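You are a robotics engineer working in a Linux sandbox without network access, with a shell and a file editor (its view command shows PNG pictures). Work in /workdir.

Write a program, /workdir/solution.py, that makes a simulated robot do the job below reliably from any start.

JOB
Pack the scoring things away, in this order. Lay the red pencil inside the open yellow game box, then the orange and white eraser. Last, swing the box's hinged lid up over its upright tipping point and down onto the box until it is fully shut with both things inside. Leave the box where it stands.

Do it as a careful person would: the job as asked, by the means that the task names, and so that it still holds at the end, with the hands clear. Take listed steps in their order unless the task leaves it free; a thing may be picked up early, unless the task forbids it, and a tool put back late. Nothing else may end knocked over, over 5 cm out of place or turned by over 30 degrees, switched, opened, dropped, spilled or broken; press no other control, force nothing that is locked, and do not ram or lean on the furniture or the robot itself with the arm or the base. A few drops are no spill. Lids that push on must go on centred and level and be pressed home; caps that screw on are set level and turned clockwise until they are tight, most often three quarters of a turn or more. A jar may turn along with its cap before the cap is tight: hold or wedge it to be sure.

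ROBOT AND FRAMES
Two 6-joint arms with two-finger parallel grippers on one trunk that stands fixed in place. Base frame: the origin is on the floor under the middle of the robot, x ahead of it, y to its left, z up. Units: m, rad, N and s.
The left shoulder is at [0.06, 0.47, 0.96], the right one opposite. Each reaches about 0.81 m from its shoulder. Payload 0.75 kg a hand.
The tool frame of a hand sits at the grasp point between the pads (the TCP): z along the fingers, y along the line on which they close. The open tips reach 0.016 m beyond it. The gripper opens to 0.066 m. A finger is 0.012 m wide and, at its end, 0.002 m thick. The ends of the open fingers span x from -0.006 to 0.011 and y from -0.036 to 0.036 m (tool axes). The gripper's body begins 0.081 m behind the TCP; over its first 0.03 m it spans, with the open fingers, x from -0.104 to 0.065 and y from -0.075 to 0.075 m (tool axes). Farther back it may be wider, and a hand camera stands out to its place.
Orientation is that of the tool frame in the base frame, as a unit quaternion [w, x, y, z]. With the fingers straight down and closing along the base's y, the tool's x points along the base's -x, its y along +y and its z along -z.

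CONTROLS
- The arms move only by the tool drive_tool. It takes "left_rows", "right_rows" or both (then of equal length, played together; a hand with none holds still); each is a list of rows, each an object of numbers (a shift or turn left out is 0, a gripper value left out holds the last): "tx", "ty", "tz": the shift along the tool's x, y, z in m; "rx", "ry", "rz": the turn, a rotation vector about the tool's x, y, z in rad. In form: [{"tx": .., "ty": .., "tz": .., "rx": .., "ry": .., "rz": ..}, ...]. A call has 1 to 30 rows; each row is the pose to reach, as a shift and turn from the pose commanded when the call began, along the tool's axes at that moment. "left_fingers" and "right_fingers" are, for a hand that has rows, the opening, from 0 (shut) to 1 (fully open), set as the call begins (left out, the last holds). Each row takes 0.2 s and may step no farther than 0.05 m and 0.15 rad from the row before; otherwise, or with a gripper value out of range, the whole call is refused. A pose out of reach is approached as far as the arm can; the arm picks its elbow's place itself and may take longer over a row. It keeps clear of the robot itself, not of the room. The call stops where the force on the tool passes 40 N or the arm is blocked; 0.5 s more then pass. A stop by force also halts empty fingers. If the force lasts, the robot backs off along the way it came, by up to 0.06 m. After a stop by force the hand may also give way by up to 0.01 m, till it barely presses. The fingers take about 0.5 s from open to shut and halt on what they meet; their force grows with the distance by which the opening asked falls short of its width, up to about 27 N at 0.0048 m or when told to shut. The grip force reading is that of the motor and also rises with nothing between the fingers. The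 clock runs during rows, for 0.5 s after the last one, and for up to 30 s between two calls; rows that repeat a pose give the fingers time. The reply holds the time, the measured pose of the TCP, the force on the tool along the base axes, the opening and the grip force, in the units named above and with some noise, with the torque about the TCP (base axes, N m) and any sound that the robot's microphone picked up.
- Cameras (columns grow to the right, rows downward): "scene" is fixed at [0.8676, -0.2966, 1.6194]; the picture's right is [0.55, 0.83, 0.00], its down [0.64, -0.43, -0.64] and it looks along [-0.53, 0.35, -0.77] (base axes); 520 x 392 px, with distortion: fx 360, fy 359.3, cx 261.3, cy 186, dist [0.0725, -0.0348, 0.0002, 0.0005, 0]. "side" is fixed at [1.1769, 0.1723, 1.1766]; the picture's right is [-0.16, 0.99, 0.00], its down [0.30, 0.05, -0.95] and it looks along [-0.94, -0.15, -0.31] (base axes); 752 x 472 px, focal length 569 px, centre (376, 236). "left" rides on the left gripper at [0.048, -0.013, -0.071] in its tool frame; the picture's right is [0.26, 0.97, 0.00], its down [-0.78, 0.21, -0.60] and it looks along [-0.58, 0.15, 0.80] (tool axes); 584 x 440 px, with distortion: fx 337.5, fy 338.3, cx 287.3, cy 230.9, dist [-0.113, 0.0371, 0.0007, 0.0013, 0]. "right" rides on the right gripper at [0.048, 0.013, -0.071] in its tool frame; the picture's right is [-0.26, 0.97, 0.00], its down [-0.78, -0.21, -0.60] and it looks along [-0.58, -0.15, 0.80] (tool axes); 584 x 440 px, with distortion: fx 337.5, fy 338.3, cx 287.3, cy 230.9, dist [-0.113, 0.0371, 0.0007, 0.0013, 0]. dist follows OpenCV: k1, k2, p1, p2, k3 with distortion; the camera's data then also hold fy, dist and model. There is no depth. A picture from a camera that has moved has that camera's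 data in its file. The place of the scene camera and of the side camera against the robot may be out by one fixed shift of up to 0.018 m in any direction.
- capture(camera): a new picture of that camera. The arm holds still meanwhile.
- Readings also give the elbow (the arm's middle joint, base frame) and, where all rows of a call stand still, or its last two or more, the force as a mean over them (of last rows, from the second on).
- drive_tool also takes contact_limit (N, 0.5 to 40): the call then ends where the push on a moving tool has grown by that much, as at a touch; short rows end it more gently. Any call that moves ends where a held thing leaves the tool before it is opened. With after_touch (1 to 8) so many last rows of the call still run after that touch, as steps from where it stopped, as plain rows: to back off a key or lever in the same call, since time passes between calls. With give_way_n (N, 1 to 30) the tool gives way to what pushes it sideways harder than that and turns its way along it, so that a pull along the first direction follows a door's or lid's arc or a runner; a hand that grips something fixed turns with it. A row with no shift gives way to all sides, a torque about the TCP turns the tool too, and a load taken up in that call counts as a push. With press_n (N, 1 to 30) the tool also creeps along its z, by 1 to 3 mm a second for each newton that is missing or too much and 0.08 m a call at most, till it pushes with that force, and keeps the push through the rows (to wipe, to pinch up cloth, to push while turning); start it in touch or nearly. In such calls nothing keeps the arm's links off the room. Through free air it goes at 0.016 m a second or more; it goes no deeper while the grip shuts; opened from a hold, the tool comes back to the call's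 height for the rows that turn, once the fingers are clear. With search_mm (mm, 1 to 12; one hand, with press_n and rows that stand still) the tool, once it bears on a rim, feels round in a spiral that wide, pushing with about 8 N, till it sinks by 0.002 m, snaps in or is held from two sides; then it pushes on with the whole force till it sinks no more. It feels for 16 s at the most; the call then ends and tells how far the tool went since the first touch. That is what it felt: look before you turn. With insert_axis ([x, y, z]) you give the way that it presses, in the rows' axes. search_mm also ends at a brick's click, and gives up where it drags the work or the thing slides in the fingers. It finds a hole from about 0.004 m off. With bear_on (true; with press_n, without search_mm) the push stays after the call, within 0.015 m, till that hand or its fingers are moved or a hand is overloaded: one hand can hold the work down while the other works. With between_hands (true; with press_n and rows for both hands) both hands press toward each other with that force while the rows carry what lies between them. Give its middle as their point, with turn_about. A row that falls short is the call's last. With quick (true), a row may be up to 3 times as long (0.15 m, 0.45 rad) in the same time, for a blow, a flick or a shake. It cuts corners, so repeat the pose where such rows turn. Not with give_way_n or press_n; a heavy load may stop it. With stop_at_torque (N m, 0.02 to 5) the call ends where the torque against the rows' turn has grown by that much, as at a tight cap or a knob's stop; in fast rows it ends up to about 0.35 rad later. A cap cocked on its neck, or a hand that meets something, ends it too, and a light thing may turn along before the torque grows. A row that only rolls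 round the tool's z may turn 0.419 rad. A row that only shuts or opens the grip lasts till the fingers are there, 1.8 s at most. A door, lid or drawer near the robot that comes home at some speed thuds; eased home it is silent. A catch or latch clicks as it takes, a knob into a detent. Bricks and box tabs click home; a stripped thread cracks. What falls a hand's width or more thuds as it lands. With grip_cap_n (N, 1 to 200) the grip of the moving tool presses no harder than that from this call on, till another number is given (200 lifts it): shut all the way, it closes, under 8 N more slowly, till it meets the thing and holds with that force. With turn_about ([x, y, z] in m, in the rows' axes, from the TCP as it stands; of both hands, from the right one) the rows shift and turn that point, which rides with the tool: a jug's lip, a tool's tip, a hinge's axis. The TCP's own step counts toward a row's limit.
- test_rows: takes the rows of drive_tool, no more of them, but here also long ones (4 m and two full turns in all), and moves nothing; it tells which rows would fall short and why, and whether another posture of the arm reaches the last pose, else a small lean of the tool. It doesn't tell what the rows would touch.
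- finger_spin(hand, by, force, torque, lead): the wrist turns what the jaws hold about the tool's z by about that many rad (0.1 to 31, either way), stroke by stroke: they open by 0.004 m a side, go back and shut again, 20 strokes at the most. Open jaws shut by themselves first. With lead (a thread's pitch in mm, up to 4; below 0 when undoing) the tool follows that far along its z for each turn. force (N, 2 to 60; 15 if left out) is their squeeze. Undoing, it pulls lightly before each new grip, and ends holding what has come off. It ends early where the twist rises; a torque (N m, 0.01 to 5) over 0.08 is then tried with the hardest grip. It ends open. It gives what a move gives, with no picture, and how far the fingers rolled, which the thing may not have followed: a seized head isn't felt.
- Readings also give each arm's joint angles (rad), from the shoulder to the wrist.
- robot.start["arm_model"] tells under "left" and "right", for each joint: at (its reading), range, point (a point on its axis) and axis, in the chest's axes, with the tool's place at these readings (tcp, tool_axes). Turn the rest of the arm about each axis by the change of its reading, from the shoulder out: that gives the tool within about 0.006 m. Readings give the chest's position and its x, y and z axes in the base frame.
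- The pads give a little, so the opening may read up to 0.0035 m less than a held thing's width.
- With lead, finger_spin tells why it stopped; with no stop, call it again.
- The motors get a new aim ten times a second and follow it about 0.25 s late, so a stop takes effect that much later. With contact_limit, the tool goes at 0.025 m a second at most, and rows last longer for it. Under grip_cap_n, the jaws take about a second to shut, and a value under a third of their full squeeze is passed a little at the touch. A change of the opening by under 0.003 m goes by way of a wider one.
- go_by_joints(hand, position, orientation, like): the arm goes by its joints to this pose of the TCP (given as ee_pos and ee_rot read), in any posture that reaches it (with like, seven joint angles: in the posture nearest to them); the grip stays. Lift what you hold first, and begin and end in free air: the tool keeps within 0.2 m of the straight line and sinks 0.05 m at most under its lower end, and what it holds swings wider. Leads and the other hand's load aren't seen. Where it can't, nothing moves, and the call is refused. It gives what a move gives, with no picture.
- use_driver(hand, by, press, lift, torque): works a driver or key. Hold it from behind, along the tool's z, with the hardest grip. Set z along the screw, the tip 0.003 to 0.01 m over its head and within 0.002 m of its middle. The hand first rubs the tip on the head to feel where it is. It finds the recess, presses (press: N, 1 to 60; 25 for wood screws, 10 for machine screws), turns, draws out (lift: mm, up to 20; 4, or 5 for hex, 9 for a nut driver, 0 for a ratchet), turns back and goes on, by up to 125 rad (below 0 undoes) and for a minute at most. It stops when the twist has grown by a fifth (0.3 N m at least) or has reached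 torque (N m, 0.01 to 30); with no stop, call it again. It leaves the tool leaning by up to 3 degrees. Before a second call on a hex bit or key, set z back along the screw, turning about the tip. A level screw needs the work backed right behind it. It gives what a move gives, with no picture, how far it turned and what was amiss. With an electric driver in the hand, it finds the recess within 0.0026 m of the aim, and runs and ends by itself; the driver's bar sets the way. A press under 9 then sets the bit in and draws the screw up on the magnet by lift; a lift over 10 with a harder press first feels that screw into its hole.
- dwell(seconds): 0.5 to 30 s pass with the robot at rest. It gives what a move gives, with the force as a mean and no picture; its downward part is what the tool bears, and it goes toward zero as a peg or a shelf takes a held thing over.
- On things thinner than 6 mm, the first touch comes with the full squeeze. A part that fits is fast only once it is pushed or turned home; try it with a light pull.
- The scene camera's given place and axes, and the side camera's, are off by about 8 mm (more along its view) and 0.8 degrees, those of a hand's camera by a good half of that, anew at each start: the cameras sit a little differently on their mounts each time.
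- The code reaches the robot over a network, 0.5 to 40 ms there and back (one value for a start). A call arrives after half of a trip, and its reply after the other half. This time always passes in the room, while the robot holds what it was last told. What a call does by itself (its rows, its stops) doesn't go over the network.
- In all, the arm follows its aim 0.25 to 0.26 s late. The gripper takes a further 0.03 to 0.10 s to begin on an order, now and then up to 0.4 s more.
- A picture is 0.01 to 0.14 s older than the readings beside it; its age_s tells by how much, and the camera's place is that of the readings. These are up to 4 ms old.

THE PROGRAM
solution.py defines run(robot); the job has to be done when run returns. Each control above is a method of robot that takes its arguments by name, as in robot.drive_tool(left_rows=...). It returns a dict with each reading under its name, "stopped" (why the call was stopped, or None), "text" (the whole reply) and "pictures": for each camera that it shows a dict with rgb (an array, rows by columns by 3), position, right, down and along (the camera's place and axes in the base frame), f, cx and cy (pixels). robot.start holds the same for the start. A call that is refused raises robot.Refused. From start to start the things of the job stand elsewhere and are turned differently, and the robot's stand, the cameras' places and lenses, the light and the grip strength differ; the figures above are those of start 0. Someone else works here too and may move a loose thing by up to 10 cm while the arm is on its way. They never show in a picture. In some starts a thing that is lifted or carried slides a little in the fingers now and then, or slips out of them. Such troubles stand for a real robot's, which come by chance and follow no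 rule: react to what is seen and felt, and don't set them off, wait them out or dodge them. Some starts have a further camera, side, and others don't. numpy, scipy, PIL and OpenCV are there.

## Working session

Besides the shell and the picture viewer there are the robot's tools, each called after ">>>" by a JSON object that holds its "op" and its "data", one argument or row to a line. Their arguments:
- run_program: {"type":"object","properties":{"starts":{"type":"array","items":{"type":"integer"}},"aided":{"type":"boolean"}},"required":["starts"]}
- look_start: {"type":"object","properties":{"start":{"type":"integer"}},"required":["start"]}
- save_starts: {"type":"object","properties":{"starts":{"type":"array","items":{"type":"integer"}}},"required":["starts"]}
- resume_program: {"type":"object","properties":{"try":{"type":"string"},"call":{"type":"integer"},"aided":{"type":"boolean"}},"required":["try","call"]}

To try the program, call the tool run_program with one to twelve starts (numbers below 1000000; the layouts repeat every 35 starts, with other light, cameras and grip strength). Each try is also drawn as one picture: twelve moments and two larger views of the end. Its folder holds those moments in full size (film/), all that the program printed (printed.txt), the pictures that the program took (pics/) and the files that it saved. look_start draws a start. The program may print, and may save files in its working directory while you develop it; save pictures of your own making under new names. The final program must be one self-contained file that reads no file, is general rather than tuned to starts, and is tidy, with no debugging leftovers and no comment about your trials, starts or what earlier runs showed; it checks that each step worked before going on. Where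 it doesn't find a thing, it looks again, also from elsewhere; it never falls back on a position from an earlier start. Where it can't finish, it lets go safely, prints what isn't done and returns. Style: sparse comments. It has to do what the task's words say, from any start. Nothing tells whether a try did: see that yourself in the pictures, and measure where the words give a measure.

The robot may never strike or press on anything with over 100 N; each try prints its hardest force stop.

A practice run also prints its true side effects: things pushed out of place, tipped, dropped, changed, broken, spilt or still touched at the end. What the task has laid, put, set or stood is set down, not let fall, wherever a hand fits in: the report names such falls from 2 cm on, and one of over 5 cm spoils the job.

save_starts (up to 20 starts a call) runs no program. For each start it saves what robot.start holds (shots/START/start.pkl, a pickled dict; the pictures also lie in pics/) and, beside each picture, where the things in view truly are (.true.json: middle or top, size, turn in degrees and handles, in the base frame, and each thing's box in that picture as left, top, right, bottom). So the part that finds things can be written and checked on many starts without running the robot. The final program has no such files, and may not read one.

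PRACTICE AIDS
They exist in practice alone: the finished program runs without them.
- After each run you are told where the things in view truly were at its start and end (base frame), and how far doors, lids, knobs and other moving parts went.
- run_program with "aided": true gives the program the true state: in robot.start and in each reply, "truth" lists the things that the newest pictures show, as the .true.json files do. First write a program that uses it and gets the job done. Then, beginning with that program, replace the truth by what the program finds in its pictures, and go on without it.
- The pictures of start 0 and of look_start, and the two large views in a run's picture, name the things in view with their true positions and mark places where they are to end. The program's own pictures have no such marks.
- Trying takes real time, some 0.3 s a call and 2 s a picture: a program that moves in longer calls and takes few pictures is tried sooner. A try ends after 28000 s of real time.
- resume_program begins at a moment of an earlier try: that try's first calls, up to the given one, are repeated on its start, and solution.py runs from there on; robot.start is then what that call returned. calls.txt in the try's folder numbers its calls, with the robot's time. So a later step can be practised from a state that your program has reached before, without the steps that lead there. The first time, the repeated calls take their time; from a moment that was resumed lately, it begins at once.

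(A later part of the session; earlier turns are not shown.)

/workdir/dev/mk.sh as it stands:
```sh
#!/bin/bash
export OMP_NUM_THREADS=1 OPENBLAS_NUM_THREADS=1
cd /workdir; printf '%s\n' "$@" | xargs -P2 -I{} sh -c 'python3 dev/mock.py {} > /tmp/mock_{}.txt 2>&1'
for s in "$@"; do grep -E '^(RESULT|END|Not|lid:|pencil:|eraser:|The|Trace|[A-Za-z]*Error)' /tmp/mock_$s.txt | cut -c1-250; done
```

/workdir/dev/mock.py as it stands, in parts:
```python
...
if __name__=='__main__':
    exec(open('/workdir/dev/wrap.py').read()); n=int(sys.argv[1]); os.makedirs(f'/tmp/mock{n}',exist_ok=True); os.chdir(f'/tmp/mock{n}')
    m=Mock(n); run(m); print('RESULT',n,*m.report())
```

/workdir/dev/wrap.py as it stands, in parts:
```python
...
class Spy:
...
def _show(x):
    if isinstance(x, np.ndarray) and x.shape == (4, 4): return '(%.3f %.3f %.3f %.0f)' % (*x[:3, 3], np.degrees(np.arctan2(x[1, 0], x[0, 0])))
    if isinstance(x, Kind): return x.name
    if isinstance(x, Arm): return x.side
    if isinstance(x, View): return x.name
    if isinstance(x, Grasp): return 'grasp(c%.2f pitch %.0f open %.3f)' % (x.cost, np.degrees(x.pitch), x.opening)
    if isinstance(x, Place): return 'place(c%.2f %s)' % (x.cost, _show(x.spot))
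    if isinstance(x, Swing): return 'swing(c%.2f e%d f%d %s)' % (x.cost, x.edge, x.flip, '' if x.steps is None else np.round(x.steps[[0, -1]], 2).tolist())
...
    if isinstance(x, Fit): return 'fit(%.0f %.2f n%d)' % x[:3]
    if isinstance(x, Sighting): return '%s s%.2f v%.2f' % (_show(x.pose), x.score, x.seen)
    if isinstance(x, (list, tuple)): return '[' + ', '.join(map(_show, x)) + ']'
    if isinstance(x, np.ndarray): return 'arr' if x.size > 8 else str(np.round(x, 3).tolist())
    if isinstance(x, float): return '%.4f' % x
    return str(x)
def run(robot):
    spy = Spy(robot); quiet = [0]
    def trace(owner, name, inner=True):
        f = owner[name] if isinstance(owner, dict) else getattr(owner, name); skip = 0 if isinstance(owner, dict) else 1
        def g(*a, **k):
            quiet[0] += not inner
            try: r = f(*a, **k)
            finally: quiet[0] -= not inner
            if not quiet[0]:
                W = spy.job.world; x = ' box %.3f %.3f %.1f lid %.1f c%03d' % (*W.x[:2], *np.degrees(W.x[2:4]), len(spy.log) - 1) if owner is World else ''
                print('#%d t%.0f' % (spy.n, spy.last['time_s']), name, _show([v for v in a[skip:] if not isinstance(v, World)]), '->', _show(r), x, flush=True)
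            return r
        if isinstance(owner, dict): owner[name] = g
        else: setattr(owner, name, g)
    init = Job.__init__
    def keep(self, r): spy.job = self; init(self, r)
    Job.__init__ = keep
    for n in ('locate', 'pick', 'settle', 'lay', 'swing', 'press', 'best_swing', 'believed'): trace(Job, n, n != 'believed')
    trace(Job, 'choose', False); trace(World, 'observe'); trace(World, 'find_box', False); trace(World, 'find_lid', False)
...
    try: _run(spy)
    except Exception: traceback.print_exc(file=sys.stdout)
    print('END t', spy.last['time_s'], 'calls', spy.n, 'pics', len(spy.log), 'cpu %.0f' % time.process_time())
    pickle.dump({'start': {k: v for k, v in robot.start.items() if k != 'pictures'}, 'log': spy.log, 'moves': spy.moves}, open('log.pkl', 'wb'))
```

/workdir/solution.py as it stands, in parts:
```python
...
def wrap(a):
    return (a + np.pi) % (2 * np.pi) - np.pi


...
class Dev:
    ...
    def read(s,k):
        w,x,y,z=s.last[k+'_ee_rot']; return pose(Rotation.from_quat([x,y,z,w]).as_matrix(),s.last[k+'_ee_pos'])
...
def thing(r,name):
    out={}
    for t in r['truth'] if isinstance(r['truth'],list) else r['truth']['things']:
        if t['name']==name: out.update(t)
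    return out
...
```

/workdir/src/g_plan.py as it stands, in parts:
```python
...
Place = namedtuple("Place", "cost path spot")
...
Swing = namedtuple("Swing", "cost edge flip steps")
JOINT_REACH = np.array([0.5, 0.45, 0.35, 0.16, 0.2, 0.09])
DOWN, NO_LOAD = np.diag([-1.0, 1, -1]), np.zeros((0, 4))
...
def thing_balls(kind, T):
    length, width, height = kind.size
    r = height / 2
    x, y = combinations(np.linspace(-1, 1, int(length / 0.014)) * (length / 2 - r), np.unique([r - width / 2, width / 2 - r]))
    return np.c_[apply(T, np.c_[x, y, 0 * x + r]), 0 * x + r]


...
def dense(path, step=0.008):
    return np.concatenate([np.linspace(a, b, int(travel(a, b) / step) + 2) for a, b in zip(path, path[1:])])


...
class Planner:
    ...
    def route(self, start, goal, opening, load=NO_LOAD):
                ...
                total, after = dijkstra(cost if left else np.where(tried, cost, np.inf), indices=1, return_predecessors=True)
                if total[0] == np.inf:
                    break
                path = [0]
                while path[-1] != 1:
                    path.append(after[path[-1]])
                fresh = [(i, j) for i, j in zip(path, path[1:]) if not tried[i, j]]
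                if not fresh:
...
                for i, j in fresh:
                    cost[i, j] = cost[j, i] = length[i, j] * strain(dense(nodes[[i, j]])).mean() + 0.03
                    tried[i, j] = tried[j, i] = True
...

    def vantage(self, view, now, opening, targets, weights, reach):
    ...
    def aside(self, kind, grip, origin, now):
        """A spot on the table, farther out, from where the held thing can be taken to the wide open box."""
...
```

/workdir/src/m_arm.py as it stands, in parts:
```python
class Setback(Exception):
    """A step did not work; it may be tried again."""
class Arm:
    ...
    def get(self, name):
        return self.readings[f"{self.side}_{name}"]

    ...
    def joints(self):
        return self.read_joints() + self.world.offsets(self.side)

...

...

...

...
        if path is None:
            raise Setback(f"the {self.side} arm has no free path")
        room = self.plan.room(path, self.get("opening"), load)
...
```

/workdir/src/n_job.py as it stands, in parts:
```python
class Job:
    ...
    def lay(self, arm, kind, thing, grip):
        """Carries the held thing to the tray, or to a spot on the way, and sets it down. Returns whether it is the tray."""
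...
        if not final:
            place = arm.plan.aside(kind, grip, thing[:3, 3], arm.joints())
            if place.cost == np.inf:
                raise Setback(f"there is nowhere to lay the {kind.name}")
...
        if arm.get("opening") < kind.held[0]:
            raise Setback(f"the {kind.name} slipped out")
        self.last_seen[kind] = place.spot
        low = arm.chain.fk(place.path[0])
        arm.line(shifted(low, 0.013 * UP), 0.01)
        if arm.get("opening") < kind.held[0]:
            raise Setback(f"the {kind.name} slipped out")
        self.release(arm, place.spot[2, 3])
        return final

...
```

```bash
cd /workdir; python3 - <<'E'
def edit(p):
    global s,path
    path=p; s=open(p).read()
def rep(a,b):
    global s
    assert s.count(a)==1,(s.count(a),a); s=s.replace(a,b); open(path,'w').write(s)
edit('src/g_plan.py')
rep('''                    return dense(nodes[path])
''','''                    return Route(total[0], dense(nodes[path]))
''')
rep('''                    tried[i, j] = tried[j, i] = True
        return None
''','''                    tried[i, j] = tried[j, i] = True
        return Route(np.inf, None)
''')
rep('''Swing = namedtuple''','''Route = namedtuple("Route", "cost path")
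Swing = namedtuple''')
edit('src/m_arm.py')
rep('''    def go(self, goal, load=NO_LOAD):
        path = self.plan.route(self.joints(), goal, self.get("opening"), load)
        if path is None:
''','''    def route(self, goal, load=NO_LOAD):
        return self.plan.route(self.joints(), goal, self.get("opening"), load)

    def go(self, goal):
        self.take(self.route(goal).path)

    def take(self, path, load=NO_LOAD):
        if path is None:
''')
edit('src/n_job.py')
rep('''        place = arm.plan.place(kind, grip, arm.joints())
        final = place.cost < np.inf
        if not final:
            place = arm.plan.aside(kind, grip, thing[:3, 3], arm.joints())
        if place.cost == np.inf:
            raise Setback(f"there is nowhere to lay the {kind.name}")
        arm.go(place.path[-1], thing_balls(kind, grip))
''','''        load, place = thing_balls(kind, grip), arm.plan.place(kind, grip, arm.joints())
        route = arm.route(place.path[-1], load) if place.cost < np.inf else Route(np.inf, None)
        final = route.cost < (np.inf if self.world.lid > 2.2 else 2.5)
        if not final:
            place = arm.plan.aside(kind, grip, thing[:3, 3], arm.joints())
            if place.cost == np.inf:
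                raise Setback(f"there is nowhere to lay the {kind.name}")
            route = arm.route(place.path[-1], load)
        arm.take(route.path, load)
''')
edit('dev/wrap.py')
rep("    if isinstance(x, Fit)","    if isinstance(x, Route): return 'route(c%.2f n%d)' % (x.cost, 0 if x.path is None else len(x.path))\n    if isinstance(x, Fit)")
rep("trace(Arm, 'touch_down');","trace(Arm, 'touch_down'); trace(Arm, 'route');")
E
cat > dev/build.sh <<'E'
#!/bin/bash
cd /workdir; if [ "$1" = final ]; then cat src/*.py > solution.py; else cat src/*.py dev/wrap.py > solution.py; fi; python3 -c "import ast;ast.parse(open('solution.py').read())"; wc -l solution.py
E
chmod +x dev/build.sh; dev/mk.sh 14 33; grep -h -E "route \[\[.*arr\]|aside|place" /tmp/mock_14.txt /tmp/mock_33.txt | cut -c1-200; dev/build.sh
```

```text
Not done: the pencil, the eraser, the lid (the pencil is not in the box).
END t 441.5999999999988 calls 335 pics 47 cpu 87
RESULT 14 lid 101.0 {'pencil': -0.286, 'eraser': -0.102} {'slack': 0.1963, 'tipwall': 0.1249, 'body': 0.0255, '-over': 0.004, 'load': 0.0735, '-carry': -0.0553, '-drop': 0.0}
Not done: the eraser, the lid (the eraser is not in the box).
END t 479.9999999999997 calls 259 pics 65 cpu 106
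RESULT 33 lid 150.0 {'pencil': 0.048, 'eraser': 0.055} {'slack': 0.1566, 'tipwall': 0.0084, 'body': 0.0201, 'load': 0.0042, '-carry': -0.0547, '-drop': -0.0, '-over': 0.004}
#52 t85 place [pencil, (0.002 0.000 0.017 180), [0.488, 0.665, 1.537, 0.195, 0.999, -1.899]] -> place(c1.86 (0.338 0.068 0.744 78)) 
#52 t85 route [[1.187, 0.91, 0.992, -0.304, 1.029, -0.073], arr] -> route(cinf n0) 
#52 t85 aside [pencil, (0.002 0.000 0.017 180), [0.456, -0.22, 0.74], [0.488, 0.665, 1.537, 0.195, 0.999, -1.899]] -> place(c2.93 (0.546 -0.251 0.740 -60)) 
#52 t85 route [[0.49, 0.8, 1.185, -0.19, 1.158, 1.613], arr] -> route(c0.85 n55) 
#84 t135 place [pencil, (0.002 0.000 0.017 180), [0.485, 0.822, 1.232, -0.202, 1.102, 1.623]] -> place(c1.80 (0.337 0.068 0.744 78)) 
#84 t135 route [[1.187, 0.909, 0.995, -0.304, 1.027, -0.072], arr] -> route(cinf n0) 
#84 t135 aside [pencil, (0.002 0.000 0.017 180), [0.544, -0.255, 0.74], [0.485, 0.822, 1.232, -0.202, 1.102, 1.623]] -> place(c2.00 (0.543 -0.255 0.740 -60)) 
#84 t135 route [[0.485, 0.783, 1.217, -0.191, 1.142, 1.612], arr] -> route(c0.07 n4) 
#113 t169 place [pencil, (0.002 0.000 0.017 180), [0.488, 0.821, 1.233, -0.202, 1.103, 1.627]] -> place(c1.80 (0.338 0.068 0.744 78)) 
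#113 t169 route [[1.187, 0.908, 0.996, -0.304, 1.027, -0.072], arr] -> route(cinf n0) 
#113 t169 aside [pencil, (0.002 0.000 0.017 180), [0.542, -0.254, 0.74], [0.488, 0.821, 1.233, -0.202, 1.103, 1.627]] -> place(c2.05 (0.542 -0.254 0.740 -60)) 
#113 t169 route [[0.489, 0.781, 1.221, -0.192, 1.14, 1.616], arr] -> route(c0.07 n4) 
#145 t209 place [pencil, (0.002 0.000 0.017 180), [0.488, 0.82, 1.235, -0.202, 1.102, 1.628]] -> place(c1.80 (0.338 0.068 0.744 78)) 
#145 t209 route [[1.187, 0.908, 0.996, -0.304, 1.027, -0.072], arr] -> route(cinf n0) 
#145 t209 aside [pencil, (0.002 0.000 0.017 180), [0.542, -0.254, 0.74], [0.488, 0.82, 1.235, -0.202, 1.102, 1.628]] -> place(c2.04 (0.542 -0.254 0.740 -60)) 
#145 t209 route [[0.489, 0.781, 1.221, -0.192, 1.14, 1.616], arr] -> route(c0.07 n4) 
#177 t249 place [pencil, (0.002 0.000 0.017 180), [0.491, 0.82, 1.235, -0.202, 1.102, 1.63]] -> place(c1.79 (0.337 0.067 0.744 78)) 
#177 t249 route [[1.187, 0.907, 0.999, -0.304, 1.026, -0.072], arr] -> route(cinf n0) 
#177 t249 aside [pencil, (0.002 0.000 0.017 180), [0.542, -0.252, 0.74], [0.491, 0.82, 1.235, -0.202, 1.102, 1.63]] -> place(c2.04 (0.542 -0.252 0.740 -60)) 
#177 t249 route [[0.491, 0.783, 1.217, -0.191, 1.143, 1.618], arr] -> route(c0.07 n4) 
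#206 t283 place [pencil, (0.002 0.000 0.017 180), [0.491, 0.822, 1.232, -0.202, 1.104, 1.63]] -> place(c1.79 (0.337 0.067 0.744 78)) 
#206 t283 route [[1.187, 0.907, 0.998, -0.304, 1.026, -0.072], arr] -> route(cinf n0) 
#206 t283 aside [pencil, (0.002 0.000 0.017 180), [0.542, -0.252, 0.74], [0.491, 0.822, 1.232, -0.202, 1.104, 1.63]] -> place(c2.05 (0.542 -0.252 0.740 -60)) 
#206 t283 route [[0.491, 0.783, 1.217, -0.191, 1.143, 1.618], arr] -> route(c0.07 n4) 
#234 t322 place [pencil, (0.002 0.000 0.017 180), [0.493, 0.822, 1.231, -0.202, 1.105, 1.632]] -> place(c1.79 (0.337 0.067 0.744 78)) 
#234 t322 route [[1.187, 0.907, 0.998, -0.304, 1.026, -0.072], arr] -> route(cinf n0) 
#234 t322 aside [pencil, (0.002 0.000 0.017 180), [0.542, -0.25, 0.74], [0.493, 0.822, 1.231, -0.202, 1.105, 1.632]] -> place(c2.06 (0.542 -0.251 0.740 -60)) 
#234 t322 route [[0.494, 0.786, 1.212, -0.191, 1.146, 1.62], arr] -> route(c0.07 n4) 
#261 t351 place [pencil, (0.002 0.000 0.017 180), [0.502, 0.825, 1.226, -0.202, 1.108, 1.64]] -> place(c1.78 (0.337 0.067 0.744 78)) 
#261 t351 route [[1.187, 0.907, 0.998, -0.304, 1.026, -0.072], arr] -> route(cinf n0) 
#261 t351 aside [pencil, (0.002 0.000 0.017 180), [0.541, -0.246, 0.74], [0.502, 0.825, 1.226, -0.202, 1.108, 1.64]] -> place(c2.15 (0.541 -0.246 0.740 -60)) 
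#261 t351 route [[0.502, 0.789, 1.206, -0.191, 1.15, 1.628], arr] -> route(c0.07 n4) 
#290 t386 place [pencil, (0.002 0.000 0.017 180), [0.5, 0.827, 1.221, -0.201, 1.11, 1.637]] -> place(c1.78 (0.337 0.067 0.744 78)) 
#290 t386 route [[1.187, 0.906, 1.0, -0.304, 1.025, -0.072], arr] -> route(cinf n0) 
#290 t386 aside [pencil, (0.002 0.000 0.017 180), [0.541, -0.248, 0.74], [0.5, 0.827, 1.221, -0.201, 1.11, 1.637]] -> place(c2.14 (0.541 -0.247 0.740 -60)) 
#290 t386 route [[0.5, 0.786, 1.211, -0.191, 1.147, 1.626], arr] -> route(c0.07 n4) 
#322 t424 place [pencil, (0.002 0.000 0.017 180), [0.5, 0.829, 1.219, -0.201, 1.116, 1.663]] -> place(c1.78 (0.337 0.067 0.744 78)) 
#322 t424 route [[1.187, 0.906, 1.001, -0.304, 1.024, -0.072], arr] -> route(cinf n0) 
#322 t424 aside [pencil, (0.002 0.000 0.017 180), [0.541, -0.248, 0.74], [0.5, 0.829, 1.219, -0.201, 1.116, 1.663]] -> place(c2.13 (0.541 -0.247 0.740 -60)) 
#322 t424 route [[0.5, 0.786, 1.211, -0.191, 1.147, 1.626], arr] -> route(c0.07 n4) 
#22 t25 place [pencil, (0.002 0.000 0.017 -180), [0.222, 0.587, 1.687, 0.215, 0.879, 1.497]] -> place(c0.61 (0.412 -0.043 0.744 -77)) 
#22 t25 route [[0.822, 0.8, 1.187, 0.165, 1.063, 2.086], arr] -> route(c1.09 n54) 
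#205 t390 place [eraser, (0.004 0.000 0.018 180), [-0.476, 0.509, 2.065, -1.408, 0.523, 2.14]] -> place(c4.17 (0.473 -0.002 0.744 28)) 
#205 t390 route [[-1.07, 0.937, 1.099, 0.911, 0.941, -2.21], arr] -> route(cinf n0) 
#205 t390 aside [eraser, (0.004 0.000 0.018 180), [0.407, 0.172, 0.74], [-0.476, 0.509, 2.065, -1.408, 0.523, 2.14]] -> place(c4.08 (0.587 0.323 0.740 -60)) 
#205 t390 route [[-0.063, 0.67, 1.615, -0.994, 0.69, 1.726], arr] -> route(c0.93 n39) 
#247 t458 place [eraser, (0.003 0.000 0.017 -180), [-0.171, 0.753, 1.397, -0.361, 0.808, 1.103]] -> place(c0.82 (0.467 0.022 0.744 -77)) 
#247 t458 route [[-0.769, 0.861, 1.097, -0.237, 0.901, 0.692], arr] -> route(c1.33 n61) 
1414 solution.py
```

```bash
cd /workdir; wc -l src/*; grep -v -E 'touch_down|route' /tmp/mock_33.txt | cut -c1-170 | sed -n '16,100p'
```

```text
  154 src/a_kin.py
   67 src/b_cam.py
   85 src/c_model.py
  147 src/d_edges.py
  101 src/e_world.py
   91 src/f_things.py
  277 src/g_plan.py
  106 src/m_arm.py
  317 src/n_job.py
 1345 total
#36 t50 observe [left] -> fit(132 0.86 n237)  box 0.422 0.105 283.3 lid 150.2 c006
#36 t50 believed [pencil, left] -> [(0.410 -0.039 0.744 104) s0.99 v1.00] 
#36 t50 locate [pencil] -> (0.410 -0.039 0.744 104) 
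#39 t55 observe [scene] -> fit(172 0.71 n417)  box 0.422 0.105 283.3 lid 150.3 c008
#39 t55 observe [side] -> fit(174 0.74 n392)  box 0.422 0.105 283.3 lid 150.2 c008
#39 t55 believed [eraser, scene] -> [(0.407 0.174 0.740 -78) s0.87 v0.90] 
#39 t55 believed [eraser, side] -> [(0.406 0.169 0.740 90) s0.76 v1.00] 
#42 t62 observe [left] -> fit(156 0.73 n366)  box 0.423 0.104 283.3 lid 150.2 c009
#42 t62 believed [eraser, left] -> [(0.407 0.169 0.740 94) s0.84 v1.00] 
#42 t62 locate [eraser] -> (0.407 0.169 0.740 94) 
#42 t62 choose [eraser, (0.407 0.169 0.740 94)] -> [1.7453, left, grasp(c5.40 pitch -40 open 0.050)] 
#42 t62 best_swing [1.7453] -> [left, swing(c0.79 e-1 f-1 [[2.62, 0.49, -0.24, 0.24], [1.75, 0.49, 0.24, 0.2]])] 
#44 t67 observe [left] -> fit(152 0.81 n300)  box 0.423 0.105 283.3 lid 150.2 c010
#44 t67 best_swing [1.7453] -> [left, swing(c0.79 e-1 f-1 [[2.62, 0.49, -0.24, 0.24], [1.75, 0.49, 0.24, 0.2]])] 
#48 t76 observe [left] -> fit(102 0.76 n226)  box 0.424 0.106 283.2 lid 150.2 c011
#56 t90 find_lid [[scene, side]] -> True  box 0.424 0.106 283.2 lid 150.2 c013
#56 t90 swing [1.7453] -> None 
#58 t95 observe [left] -> fit(52 0.86 n93)  box 0.423 0.106 283.2 lid 150.2 c014
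#58 t95 believed [eraser, left] -> [(0.407 0.172 0.740 -76) s0.86 v0.98] 
#58 t95 locate [eraser] -> (0.407 0.172 0.740 -76) 
#58 t95 choose [eraser, (0.407 0.172 0.740 -76)] -> [1.7453, left, grasp(c5.39 pitch -40 open 0.050)] 
#58 t95 best_swing [1.7453] -> [left, swing(c0.79 e-1 f-1 [[2.62, 0.49, -0.24, 0.24], [1.75, 0.49, 0.24, 0.2]])] 
#60 t98 observe [left] -> fit(128 0.83 n241)  box 0.424 0.105 283.2 lid 150.3 c015
#60 t98 best_swing [1.7453] -> [left, swing(c0.79 e-1 f-1 [[2.62, 0.49, -0.24, 0.24], [1.75, 0.49, 0.24, 0.2]])] 
#63 t102 observe [left] -> fit(103 0.76 n224)  box 0.424 0.105 283.2 lid 150.3 c016
#71 t116 find_lid [[scene, side]] -> True  box 0.424 0.105 283.2 lid 150.2 c018
#71 t116 swing [1.7453] -> None 
#74 t125 observe [left] -> fit(73 0.63 n227)  box 0.424 0.108 283.0 lid 149.9 c019
#74 t125 believed [eraser, left] -> [(0.410 0.162 0.740 -78) s0.69 v0.83] 
#74 t125 locate [eraser] -> (0.410 0.162 0.740 -78) 
#74 t125 choose [eraser, (0.410 0.162 0.740 -78)] -> [1.7453, left, grasp(c5.60 pitch -40 open 0.050)] 
#74 t125 best_swing [1.7453] -> [left, swing(c0.78 e-1 f-1 [[2.62, 0.49, -0.24, 0.24], [1.75, 0.49, 0.24, 0.2]])] 
#76 t127 observe [left] -> fit(137 0.83 n258)  box 0.424 0.107 283.1 lid 149.9 c020
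#76 t127 best_swing [1.7453] -> [left, swing(c0.78 e-1 f-1 [[2.62, 0.49, -0.24, 0.24], [1.75, 0.49, 0.24, 0.2]])] 
#80 t135 observe [left] -> fit(101 0.76 n223)  box 0.424 0.107 283.1 lid 150.0 c021
#88 t149 find_lid [[scene, side]] -> True  box 0.424 0.106 283.2 lid 150.2 c023
#88 t149 swing [1.7453] -> None 
#91 t161 observe [left] -> fit(105 0.72 n257)  box 0.423 0.105 283.3 lid 150.2 c024
#91 t161 believed [eraser, left] -> [(0.407 0.171 0.740 98) s0.86 v0.97] 
#91 t161 locate [eraser] -> (0.407 0.171 0.740 98) 
#91 t161 choose [eraser, (0.407 0.171 0.740 98)] -> [1.7453, left, grasp(c5.38 pitch -40 open 0.050)] 
#91 t161 best_swing [1.7453] -> [left, swing(c0.79 e-1 f-1 [[2.62, 0.49, -0.24, 0.24], [1.75, 0.49, 0.24, 0.2]])] 
#94 t171 observe [left] -> fit(113 0.81 n222)  box 0.423 0.105 283.2 lid 150.2 c025
#94 t171 best_swing [1.7453] -> [left, swing(c0.79 e-1 f-1 [[2.62, 0.49, -0.24, 0.24], [1.75, 0.49, 0.24, 0.2]])] 
#97 t176 observe [left] -> fit(103 0.76 n225)  box 0.423 0.106 283.2 lid 150.2 c026
#105 t190 find_lid [[scene, side]] -> True  box 0.424 0.106 283.2 lid 150.2 c028
#105 t190 swing [1.7453] -> None 
#108 t199 observe [left] -> fit(99 0.70 n250)  box 0.423 0.106 283.3 lid 150.1 c029
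#108 t199 believed [eraser, left] -> [(0.412 0.165 0.740 114) s0.49 v0.59] 
#110 t203 observe [left] -> fit(90 0.67 n241)  box 0.424 0.105 283.2 lid 150.1 c030
#110 t203 believed [eraser, left] -> [(0.407 0.173 0.740 100) s0.75 v1.00] 
#110 t203 locate [eraser] -> (0.407 0.173 0.740 100) 
#110 t203 choose [eraser, (0.407 0.173 0.740 100)] -> [1.7453, left, grasp(c5.29 pitch -40 open 0.050)] 
#110 t203 best_swing [1.7453] -> [left, swing(c0.79 e-1 f-1 [[2.62, 0.49, -0.24, 0.24], [1.75, 0.49, 0.24, 0.2]])] 
#112 t206 observe [left] -> fit(138 0.88 n240)  box 0.424 0.106 283.2 lid 150.1 c031
#112 t206 best_swing [1.7453] -> [left, swing(c0.79 e-1 f-1 [[2.62, 0.49, -0.24, 0.24], [1.75, 0.49, 0.24, 0.2]])] 
#115 t212 observe [left] -> fit(100 0.75 n224)  box 0.424 0.106 283.2 lid 150.1 c032
#123 t226 find_lid [[scene, side]] -> True  box 0.424 0.106 283.2 lid 150.2 c034
#123 t226 swing [1.7453] -> None 
#125 t231 observe [left] -> fit(75 0.57 n280)  box 0.423 0.107 283.2 lid 149.9 c035
#125 t231 believed [eraser, left] -> [(0.407 0.169 0.740 102) s0.72 v1.00] 
#125 t231 locate [eraser] -> (0.407 0.169 0.740 102) 
#125 t231 choose [eraser, (0.407 0.169 0.740 102)] -> [1.7453, left, grasp(c5.28 pitch -40 open 0.050)] 
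#125 t231 best_swing [1.7453] -> [left, swing(c0.79 e-1 f-1 [[2.62, 0.49, -0.24, 0.24], [1.75, 0.49, 0.24, 0.2]])] 
#128 t239 observe [left] -> fit(161 0.83 n305)  box 0.424 0.107 283.2 lid 150.0 c036
#128 t239 best_swing [1.7453] -> [left, swing(c0.79 e-1 f-1 [[2.62, 0.49, -0.24, 0.24], [1.75, 0.49, 0.24, 0.2]])] 
#132 t250 observe [left] -> fit(101 0.76 n223)  box 0.424 0.106 283.2 lid 150.0 c037
#140 t263 find_lid [[scene, side]] -> True  box 0.424 0.106 283.2 lid 150.2 c039
#140 t263 swing [1.7453] -> None 
#142 t268 observe [left] -> fit(57 0.85 n105)  box 0.424 0.106 283.2 lid 150.2 c040
#142 t268 believed [eraser, left] -> [(0.409 0.171 0.740 -84) s0.93 v1.00] 
#142 t268 locate [eraser] -> (0.409 0.171 0.740 -84) 
#142 t268 choose [eraser, (0.409 0.171 0.740 -84)] -> [1.7453, left, grasp(c5.35 pitch -40 open 0.050)] 
#142 t268 best_swing [1.7453] -> [left, swing(c0.79 e-1 f-1 [[2.62, 0.49, -0.24, 0.24], [1.75, 0.49, 0.24, 0.2]])] 
#144 t273 observe [left] -> fit(155 0.83 n294)  box 0.425 0.105 283.2 lid 150.4 c041
#144 t273 best_swing [1.7453] -> [left, swing(c0.79 e-1 f-1 [[2.62, 0.49, -0.24, 0.24], [1.75, 0.49, 0.24, 0.2]])] 
#147 t279 observe [left] -> fit(102 0.76 n223)  box 0.425 0.105 283.1 lid 150.4 c042
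#155 t293 find_lid [[scene, side]] -> True  box 0.424 0.105 283.2 lid 150.2 c044
#155 t293 swing [1.7453] -> None 
#157 t297 observe [left] -> fit(137 0.78 n288)  box 0.425 0.105 283.2 lid 150.1 c045
#157 t297 believed [eraser, left] -> [(0.410 0.169 0.740 -84) s0.74 v0.87] 
#157 t297 locate [eraser] -> (0.410 0.169 0.740 -84) 
#157 t297 choose [eraser, (0.410 0.169 0.740 -84)] -> [1.7453, left, grasp(c5.32 pitch -40 open 0.050)] 
#157 t297 best_swing [1.7453] -> [left, swing(c0.79 e-1 f-1 [[2.62, 0.49, -0.24, 0.24], [1.75, 0.49, 0.24, 0.2]])] 
#159 t301 observe [left] -> fit(112 0.84 n207)  box 0.425 0.105 283.2 lid 150.2 c046
```

>>> {"op": "run_program", "data": {
  "starts": [0,23],
  "aided": true
}}

```text
start 0: the simulator could not run this start; take another

start 23: the simulator could not run this start; take another
```

```bash
cd /workdir; ls -lat runs | head; for d in $(ls -dt runs/* | head -2); do echo == $d; ls -la $d | head -20; tail -20 $d/printed.txt | cut -c1-200; tail -5 $d/calls.txt; done; ps aux --sort=-%cpu | head -8 | cut -c1-200; df -h /workdir /tmp; free -m
```

```text
total 48
drwxr-xr-x  9 agent agent 4096 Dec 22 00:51 ..
drwxr-xr-x  4 agent agent 4096 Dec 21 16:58 008_start23
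drwxr-xr-x  4 agent agent 4096 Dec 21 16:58 008_start0
drwxr-xr-x 12 agent agent 4096 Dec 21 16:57 .
drwxr-xr-x  4 agent agent 4096 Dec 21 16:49 007_start14
drwxr-xr-x  4 agent agent 4096 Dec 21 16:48 007_start16
drwxr-xr-x  4 agent agent 4096 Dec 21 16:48 007_start23
drwxr-xr-x  4 agent agent 4096 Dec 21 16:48 007_start12
drwxr-xr-x  4 agent agent 4096 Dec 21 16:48 007_start0
== runs/008_start23
total 8964
drwxr-xr-x  4 agent agent    4096 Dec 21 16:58 .
drwxr-xr-x 12 agent agent    4096 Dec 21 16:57 ..
-rw-r--r--  1 agent agent  291448 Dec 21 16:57 c000.png
-rw-r--r--  1 agent agent  273156 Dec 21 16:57 c001.png
-rw-r--r--  1 agent agent  257784 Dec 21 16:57 c002.png
-rw-r--r--  1 agent agent  248016 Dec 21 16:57 c003.png
-rw-r--r--  1 agent agent  248484 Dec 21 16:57 c004.png
-rw-r--r--  1 agent agent  284795 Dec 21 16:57 c005.png
-rw-r--r--  1 agent agent  444695 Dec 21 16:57 c006.png
-rw-r--r--  1 agent agent  264390 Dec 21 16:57 c007.png
-rw-r--r--  1 agent agent  275478 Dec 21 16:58 c008.png
-rw-r--r--  1 agent agent  265435 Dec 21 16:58 c009.png
-rw-r--r--  1 agent agent  263931 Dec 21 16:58 c010.png
-rw-r--r--  1 agent agent  265843 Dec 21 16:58 c011.png
-rw-r--r--  1 agent agent  257766 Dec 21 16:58 c012.png
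-rw-r--r--  1 agent agent  260075 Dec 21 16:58 c013.png
-rw-r--r--  1 agent agent  452484 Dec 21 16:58 c014.png
-rw-r--r--  1 agent agent  262469 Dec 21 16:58 c015.png
-rw-r--r--  1 agent agent    1668 Jan  1  1970 calls.txt
left_mean force: [-0.45, 0.7, -1.01]
left_torque: [-0.16, -0.22, 0.02]
left_opening: 0.0401
left_grasp_force: 0.1
left_joint angles: [0.424, 0.45, 0.0, 1.871, 0.005, 0.819, -1.288]
left_elbow: [0.2299, 0.3911, 1.2036]
right_ee_pos: [0.3483, -0.5594, 1.1594]
right_ee_rot: [0.133, 0.151, 0.979, -0.02]
right_ft_force: [1.9, -0.6, 2.0]
right_mean force: [2.14, 0.05, 2.38]
right_torque: [-0.02, 0.22, -0.03]
right_opening: 0.0404
right_grasp_force: 0.1
right_joint angles: [-0.302, -0.321, 0.0, 1.592, 0.002, 1.6, 0.005]
right_elbow: [0.0242, -0.4588, 1.2645]
left joints allow a turn about the tool's z of: [1.745, -4.363]
chest position: [-0.0002, 0.0001, 0.9602]
chest axes: [[1.0, 0.0, 0.0], [0.0, 1.0, 0.0], [0.0, 0.0, 1.0]]
stops so far: 2, the hardest at 49 N
[ -4.9   2.3 -10.9]
78 77.2 s drive_tool
79 78.5 s drive_tool
80 80.0 s drive_tool
81 81.5 s drive_tool
82 83.2 s go_by_joints
== runs/008_start0
total 2320
drwxr-xr-x  4 agent agent   4096 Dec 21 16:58 .
drwxr-xr-x 12 agent agent   4096 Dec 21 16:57 ..
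drwxr-xr-x  2 agent agent   4096 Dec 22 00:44 .link
-rw-r--r--  1 agent agent 271477 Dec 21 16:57 c000.png
-rw-r--r--  1 agent agent 290909 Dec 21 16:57 c001.png
-rw-r--r--  1 agent agent 278130 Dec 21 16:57 c002.png
-rw-r--r--  1 agent agent 281018 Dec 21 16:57 c003.png
-rw-r--r--  1 agent agent 257979 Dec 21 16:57 c004.png
-rw-r--r--  1 agent agent 256844 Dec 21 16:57 c005.png
-rw-r--r--  1 agent agent 413030 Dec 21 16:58 c006.png
-rw-r--r--  1 agent agent 265477 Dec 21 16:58 c007.png
drwxr-xr-x  2 agent agent   4096 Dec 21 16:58 pics
-rw-r--r--  1 agent agent   5573 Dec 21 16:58 printed.txt
-rw-r--r--  1 agent agent  21292 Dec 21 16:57 solution.py
left_mean force: [-0.78, 0.19, -1.1]
left_torque: [0.02, -0.13, 0.01]
left_opening: 0.0659
left_grasp_force: 0.1
left_joint angles: [-0.3, -0.335, 0.0, 1.588, 0.0, 1.606, 0.002]
left_elbow: [0.0152, 0.4593, 1.2639]
right_ee_pos: [0.5219, -0.2986, 0.8083]
right_ee_rot: [0.006, -0.705, 0.71, -0.002]
right_ft_force: [5.7, 2.3, 1.2]
right_mean force: [5.07, 1.87, 0.76]
right_torque: [-0.17, 0.36, 0.04]
right_opening: 0.0395
right_grasp_force: 0.0
right_joint angles: [0.356, 0.663, 0.0, 1.44, 0.0, 1.026, -1.21]
right_elbow: [0.2759, -0.3891, 1.1586]
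right joints allow a turn about the tool's z of: [4.189, -1.745]
chest position: [-0.0001, -0.0, 0.9599]
chest axes: [[1.0, 0.0, 0.0], [0.0, 1.0, 0.0], [0.0, 0.0, 1.0]]
stops so far: 1, the hardest at 40 N
[ -3.8  -0.9 -13.7]
USER       PID %CPU %MEM    VSZ   RSS TTY      STAT START   TIME COMMAND
root      1379  0.2  0.0      0     0 ?        I    01:02   0:04 [kdamond.0]
root         1  0.1  0.3  68120 13488 ?        S<Ll Dec21   0:57 /process_api --firecracker-init --addr 0.0.0.0:2024 --max-ws-buffer-size 32768 --block-local-connections --log-vsock-port 5002 --contro
root      1511  0.0  0.0      0     0 ?        I    01:09   0:00 [kworker/1:0-events]
root      1812  0.0  0.0      0     0 ?        I    01:21   0:00 [kworker/0:1-cgroup_free]
root        38  0.0  0.0      0     0 ?        S    Dec21   0:01 [kcompactd0]
root        15  0.0  0.0      0     0 ?        I    Dec21   0:00 [rcu_preempt]
Filesystem      Size  Used Avail Use% Mounted on
/dev/vda        252G  2.2G   79G   3% /
/dev/vda        252G  2.2G   79G   3% /
               total        used        free      shared  buff/cache   available
Mem:            3987         324        3468          13         414        3662
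Swap:              0           0           0tail: cannot open 'runs/008_start0/calls.txt' for reading: No such file or directory
```

```bash
cd /workdir && ls && ls runs && wc -l src/*.py && cat dev/build.sh && cat dev/wrap.py && ps aux | head -30
```

```text
dev
old
pics
runs
shots
solution.py
src
start0
003_start0
004_start0
007_start0
007_start12
007_start14
007_start16
007_start23
007_start26
008_start0
008_start23
  154 src/a_kin.py
   67 src/b_cam.py
   85 src/c_model.py
  147 src/d_edges.py
  101 src/e_world.py
   91 src/f_things.py
  277 src/g_plan.py
  106 src/m_arm.py
  317 src/n_job.py
 1345 total
#!/bin/bash
cd /workdir; if [ "$1" = final ]; then cat src/*.py > solution.py; else cat src/*.py dev/wrap.py > solution.py; fi; python3 -c "import ast;ast.parse(open('solution.py').read())"; wc -l solution.py


import os, pickle, sys, threading, time, traceback
_run = run
class Spy:
    def __init__(s, robot):
        s.r, s.start, s.Refused = robot, robot.start, robot.Refused
        s.last = {k: v for k, v in robot.start.items() if k not in ('pictures', 'arm_model')}
        s.log, s.moves, s.busy, s.job, s.n = [], [], None, None, 0
        threading.Thread(target=s.watch, daemon=True).start()
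    def watch(s):
        while True:
            threading.Event().wait(5)
            if s.busy and time.time() - s.busy > 240:
                print('WATCHDOG', flush=True); os._exit(3)
    def call(s, name, **kw):
        s.busy = time.time(); r = getattr(s.r, name)(**kw); s.busy = None; s.n += 1
        s.last.update({k: v for k, v in r.items() if k != 'pictures'}); return r
    def drive_tool(s, **kw):
        r = s.call('drive_tool', **kw); side = 'left' if 'left_rows' in kw else 'right'
        who = [f.name for f in traceback.extract_stack()[-5:-1]]
        s.moves.append(dict(n=s.n, side=side, who=who, rows=len(kw[side + '_rows']), r={k: v for k, v in r.items() if k not in ('pictures', 'text')}, aim=s.job.arms[side].aim.copy(), last=kw[side + '_rows'][-1]))
        for l in r['text'].split('\n'):
            if 'heard' in l or 'short' in l or 'stopped' in l: print('   #%d' % s.n, '/'.join(who), l[:300])
        return r
    def capture(s, camera):
        r = s.call('capture', camera=camera); e = dict(s.last); e['pic'] = dict(r['pictures'][camera]); e['cam'] = camera
        e['tag'] = '/'.join(f.name for f in traceback.extract_stack()[-5:-2]); e['file'] = 'c%03d.png' % len(s.log); e['n'] = s.n
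        W = s.job.world; e['x'], e['P'], e['laid'] = W.x.copy(), W.P.copy(), {k.name: v for k, v in W.laid.items()}
        cv2.imwrite(e['file'], e['pic'].pop('rgb')[:, :, ::-1]); s.log.append(e); return r
def _show(x):
    if isinstance(x, np.ndarray) and x.shape == (4, 4): return '(%.3f %.3f %.3f %.0f)' % (*x[:3, 3], np.degrees(np.arctan2(x[1, 0], x[0, 0])))
    if isinstance(x, Kind): return x.name
    if isinstance(x, Arm): return x.side
    if isinstance(x, View): return x.name
    if isinstance(x, Grasp): return 'grasp(c%.2f pitch %.0f open %.3f)' % (x.cost, np.degrees(x.pitch), x.opening)
    if isinstance(x, Place): return 'place(c%.2f %s)' % (x.cost, _show(x.spot))
    if isinstance(x, Swing): return 'swing(c%.2f e%d f%d %s)' % (x.cost, x.edge, x.flip, '' if x.steps is None else np.round(x.steps[[0, -1]], 2).tolist())
    if isinstance(x, Route): return 'route(c%.2f n%d)' % (x.cost, 0 if x.path is None else len(x.path))
    if isinstance(x, Fit): return 'fit(%.0f %.2f n%d)' % x[:3]
    if isinstance(x, Sighting): return '%s s%.2f v%.2f' % (_show(x.pose), x.score, x.seen)
    if isinstance(x, (list, tuple)): return '[' + ', '.join(map(_show, x)) + ']'
    if isinstance(x, np.ndarray): return 'arr' if x.size > 8 else str(np.round(x, 3).tolist())
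    if isinstance(x, float): return '%.4f' % x
    return str(x)
def run(robot):
    spy = Spy(robot); quiet = [0]
    def trace(owner, name, inner=True):
        f = owner[name] if isinstance(owner, dict) else getattr(owner, name); skip = 0 if isinstance(owner, dict) else 1
        def g(*a, **k):
            quiet[0] += not inner
            try: r = f(*a, **k)
            finally: quiet[0] -= not inner
            if not quiet[0]:
                W = spy.job.world; x = ' box %.3f %.3f %.1f lid %.1f c%03d' % (*W.x[:2], *np.degrees(W.x[2:4]), len(spy.log) - 1) if owner is World else ''
                print('#%d t%.0f' % (spy.n, spy.last['time_s']), name, _show([v for v in a[skip:] if not isinstance(v, World)]), '->', _show(r), x, flush=True)
            return r
        if isinstance(owner, dict): owner[name] = g
        else: setattr(owner, name, g)
    init = Job.__init__
    def keep(self, r): spy.job = self; init(self, r)
    Job.__init__ = keep
    for n in ('locate', 'pick', 'settle', 'lay', 'swing', 'press', 'best_swing', 'believed'): trace(Job, n, n != 'believed')
    trace(Job, 'choose', False); trace(World, 'observe'); trace(World, 'find_box', False); trace(World, 'find_lid', False)
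    trace(Planner, 'place'); trace(Planner, 'aside', False); trace(Arm, 'touch_down'); trace(Arm, 'route'); trace(globals(), 'sightings')
    try: _run(spy)
    except Exception: traceback.print_exc(file=sys.stdout)
    print('END t', spy.last['time_s'], 'calls', spy.n, 'pics', len(spy.log), 'cpu %.0f' % time.process_time())
    pickle.dump({'start': {k: v for k, v in robot.start.items() if k != 'pictures'}, 'log': spy.log, 'moves': spy.moves}, open('log.pkl', 'wb'))
USER       PID %CPU %MEM    VSZ   RSS TTY      STAT START   TIME COMMAND
root         1  0.1  0.3  67600 13044 ?        S<Ll Dec21   0:57 /process_api --firecracker-init --addr 0.0.0.0:2024 --max-ws-buffer-size 32768 --block-local-connections --log-vsock-port 5002 --control-vsock-port 5001 --listen-vsock-port 2024 --tcp-readiness-only --auth-required
root         2  0.0  0.0      0     0 ?        S    Dec21   0:00 [kthreadd]
root         3  0.0  0.0      0     0 ?        S    Dec21   0:00 [pool_workqueue_release]
root         4  0.0  0.0      0     0 ?        I<   Dec21   0:00 [kworker/R-rcu_gp]
root         5  0.0  0.0      0     0 ?        I<   Dec21   0:00 [kworker/R-sync_wq]
root         6  0.0  0.0      0     0 ?        I<   Dec21   0:00 [kworker/R-kvfree_rcu_reclaim]
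root         7  0.0  0.0      0     0 ?        I<   Dec21   0:00 [kworker/R-slub_flushwq]
root         8  0.0  0.0      0     0 ?        I<   Dec21   0:00 [kworker/R-netns]
root        10  0.0  0.0      0     0 ?        I<   Dec21   0:00 [kworker/0:0H-events_highpri]
root        12  0.0  0.0      0     0 ?        I    Dec21   0:00 [kworker/u8:0-events_unbound]
root        13  0.0  0.0      0     0 ?        I<   Dec21   0:00 [kworker/R-mm_percpu_wq]
root        14  0.0  0.0      0     0 ?        S    Dec21   0:00 [ksoftirqd/0]
root        15  0.0  0.0      0     0 ?        I    Dec21   0:00 [rcu_preempt]
root        16  0.0  0.0      0     0 ?        S    Dec21   0:00 [rcu_exp_par_gp_kthread_worker/0]
root        17  0.0  0.0      0     0 ?        S    Dec21   0:00 [rcu_exp_gp_kthread_worker]
root        18  0.0  0.0      0     0 ?        S    Dec21   0:00 [migration/0]
root        19  0.0  0.0      0     0 ?        I<   Dec21   0:00 [kworker/R-vmap_drain]
root        20  0.0  0.0      0     0 ?        I<   Dec21   0:00 [kworker/R-vmap_drain_helpers]
root        21  0.0  0.0      0     0 ?        S    Dec21   0:00 [cpuhp/0]
root        22  0.0  0.0      0     0 ?        S    Dec21   0:00 [cpuhp/1]
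root        23  0.0  0.0      0     0 ?        S    Dec21   0:00 [migration/1]
root        24  0.0  0.0      0     0 ?        S    Dec21   0:00 [ksoftirqd/1]
root        26  0.0  0.0      0     0 ?        I<   Dec21   0:00 [kworker/1:0H-events_highpri]
root        27  0.0  0.0      0     0 ?        S    Dec21   0:00 [kdevtmpfs]
root        28  0.0  0.0      0     0 ?        I<   Dec21   0:00 [kworker/R-inet_frag_wq]
root        29  0.0  0.0      0     0 ?        I    Dec21   0:00 [rcu_tasks_kthread]
root        30  0.0  0.0      0     0 ?        I    Dec21   0:00 [rcu_tasks_rude_kthread]
root        31  0.0  0.0      0     0 ?        I    Dec21   0:00 [rcu_tasks_trace_kthread]
root        32  0.0  0.0      0     0 ?        I<   Dec21   0:00 [kworker/R-cgroup_pidlist_destroy]
```

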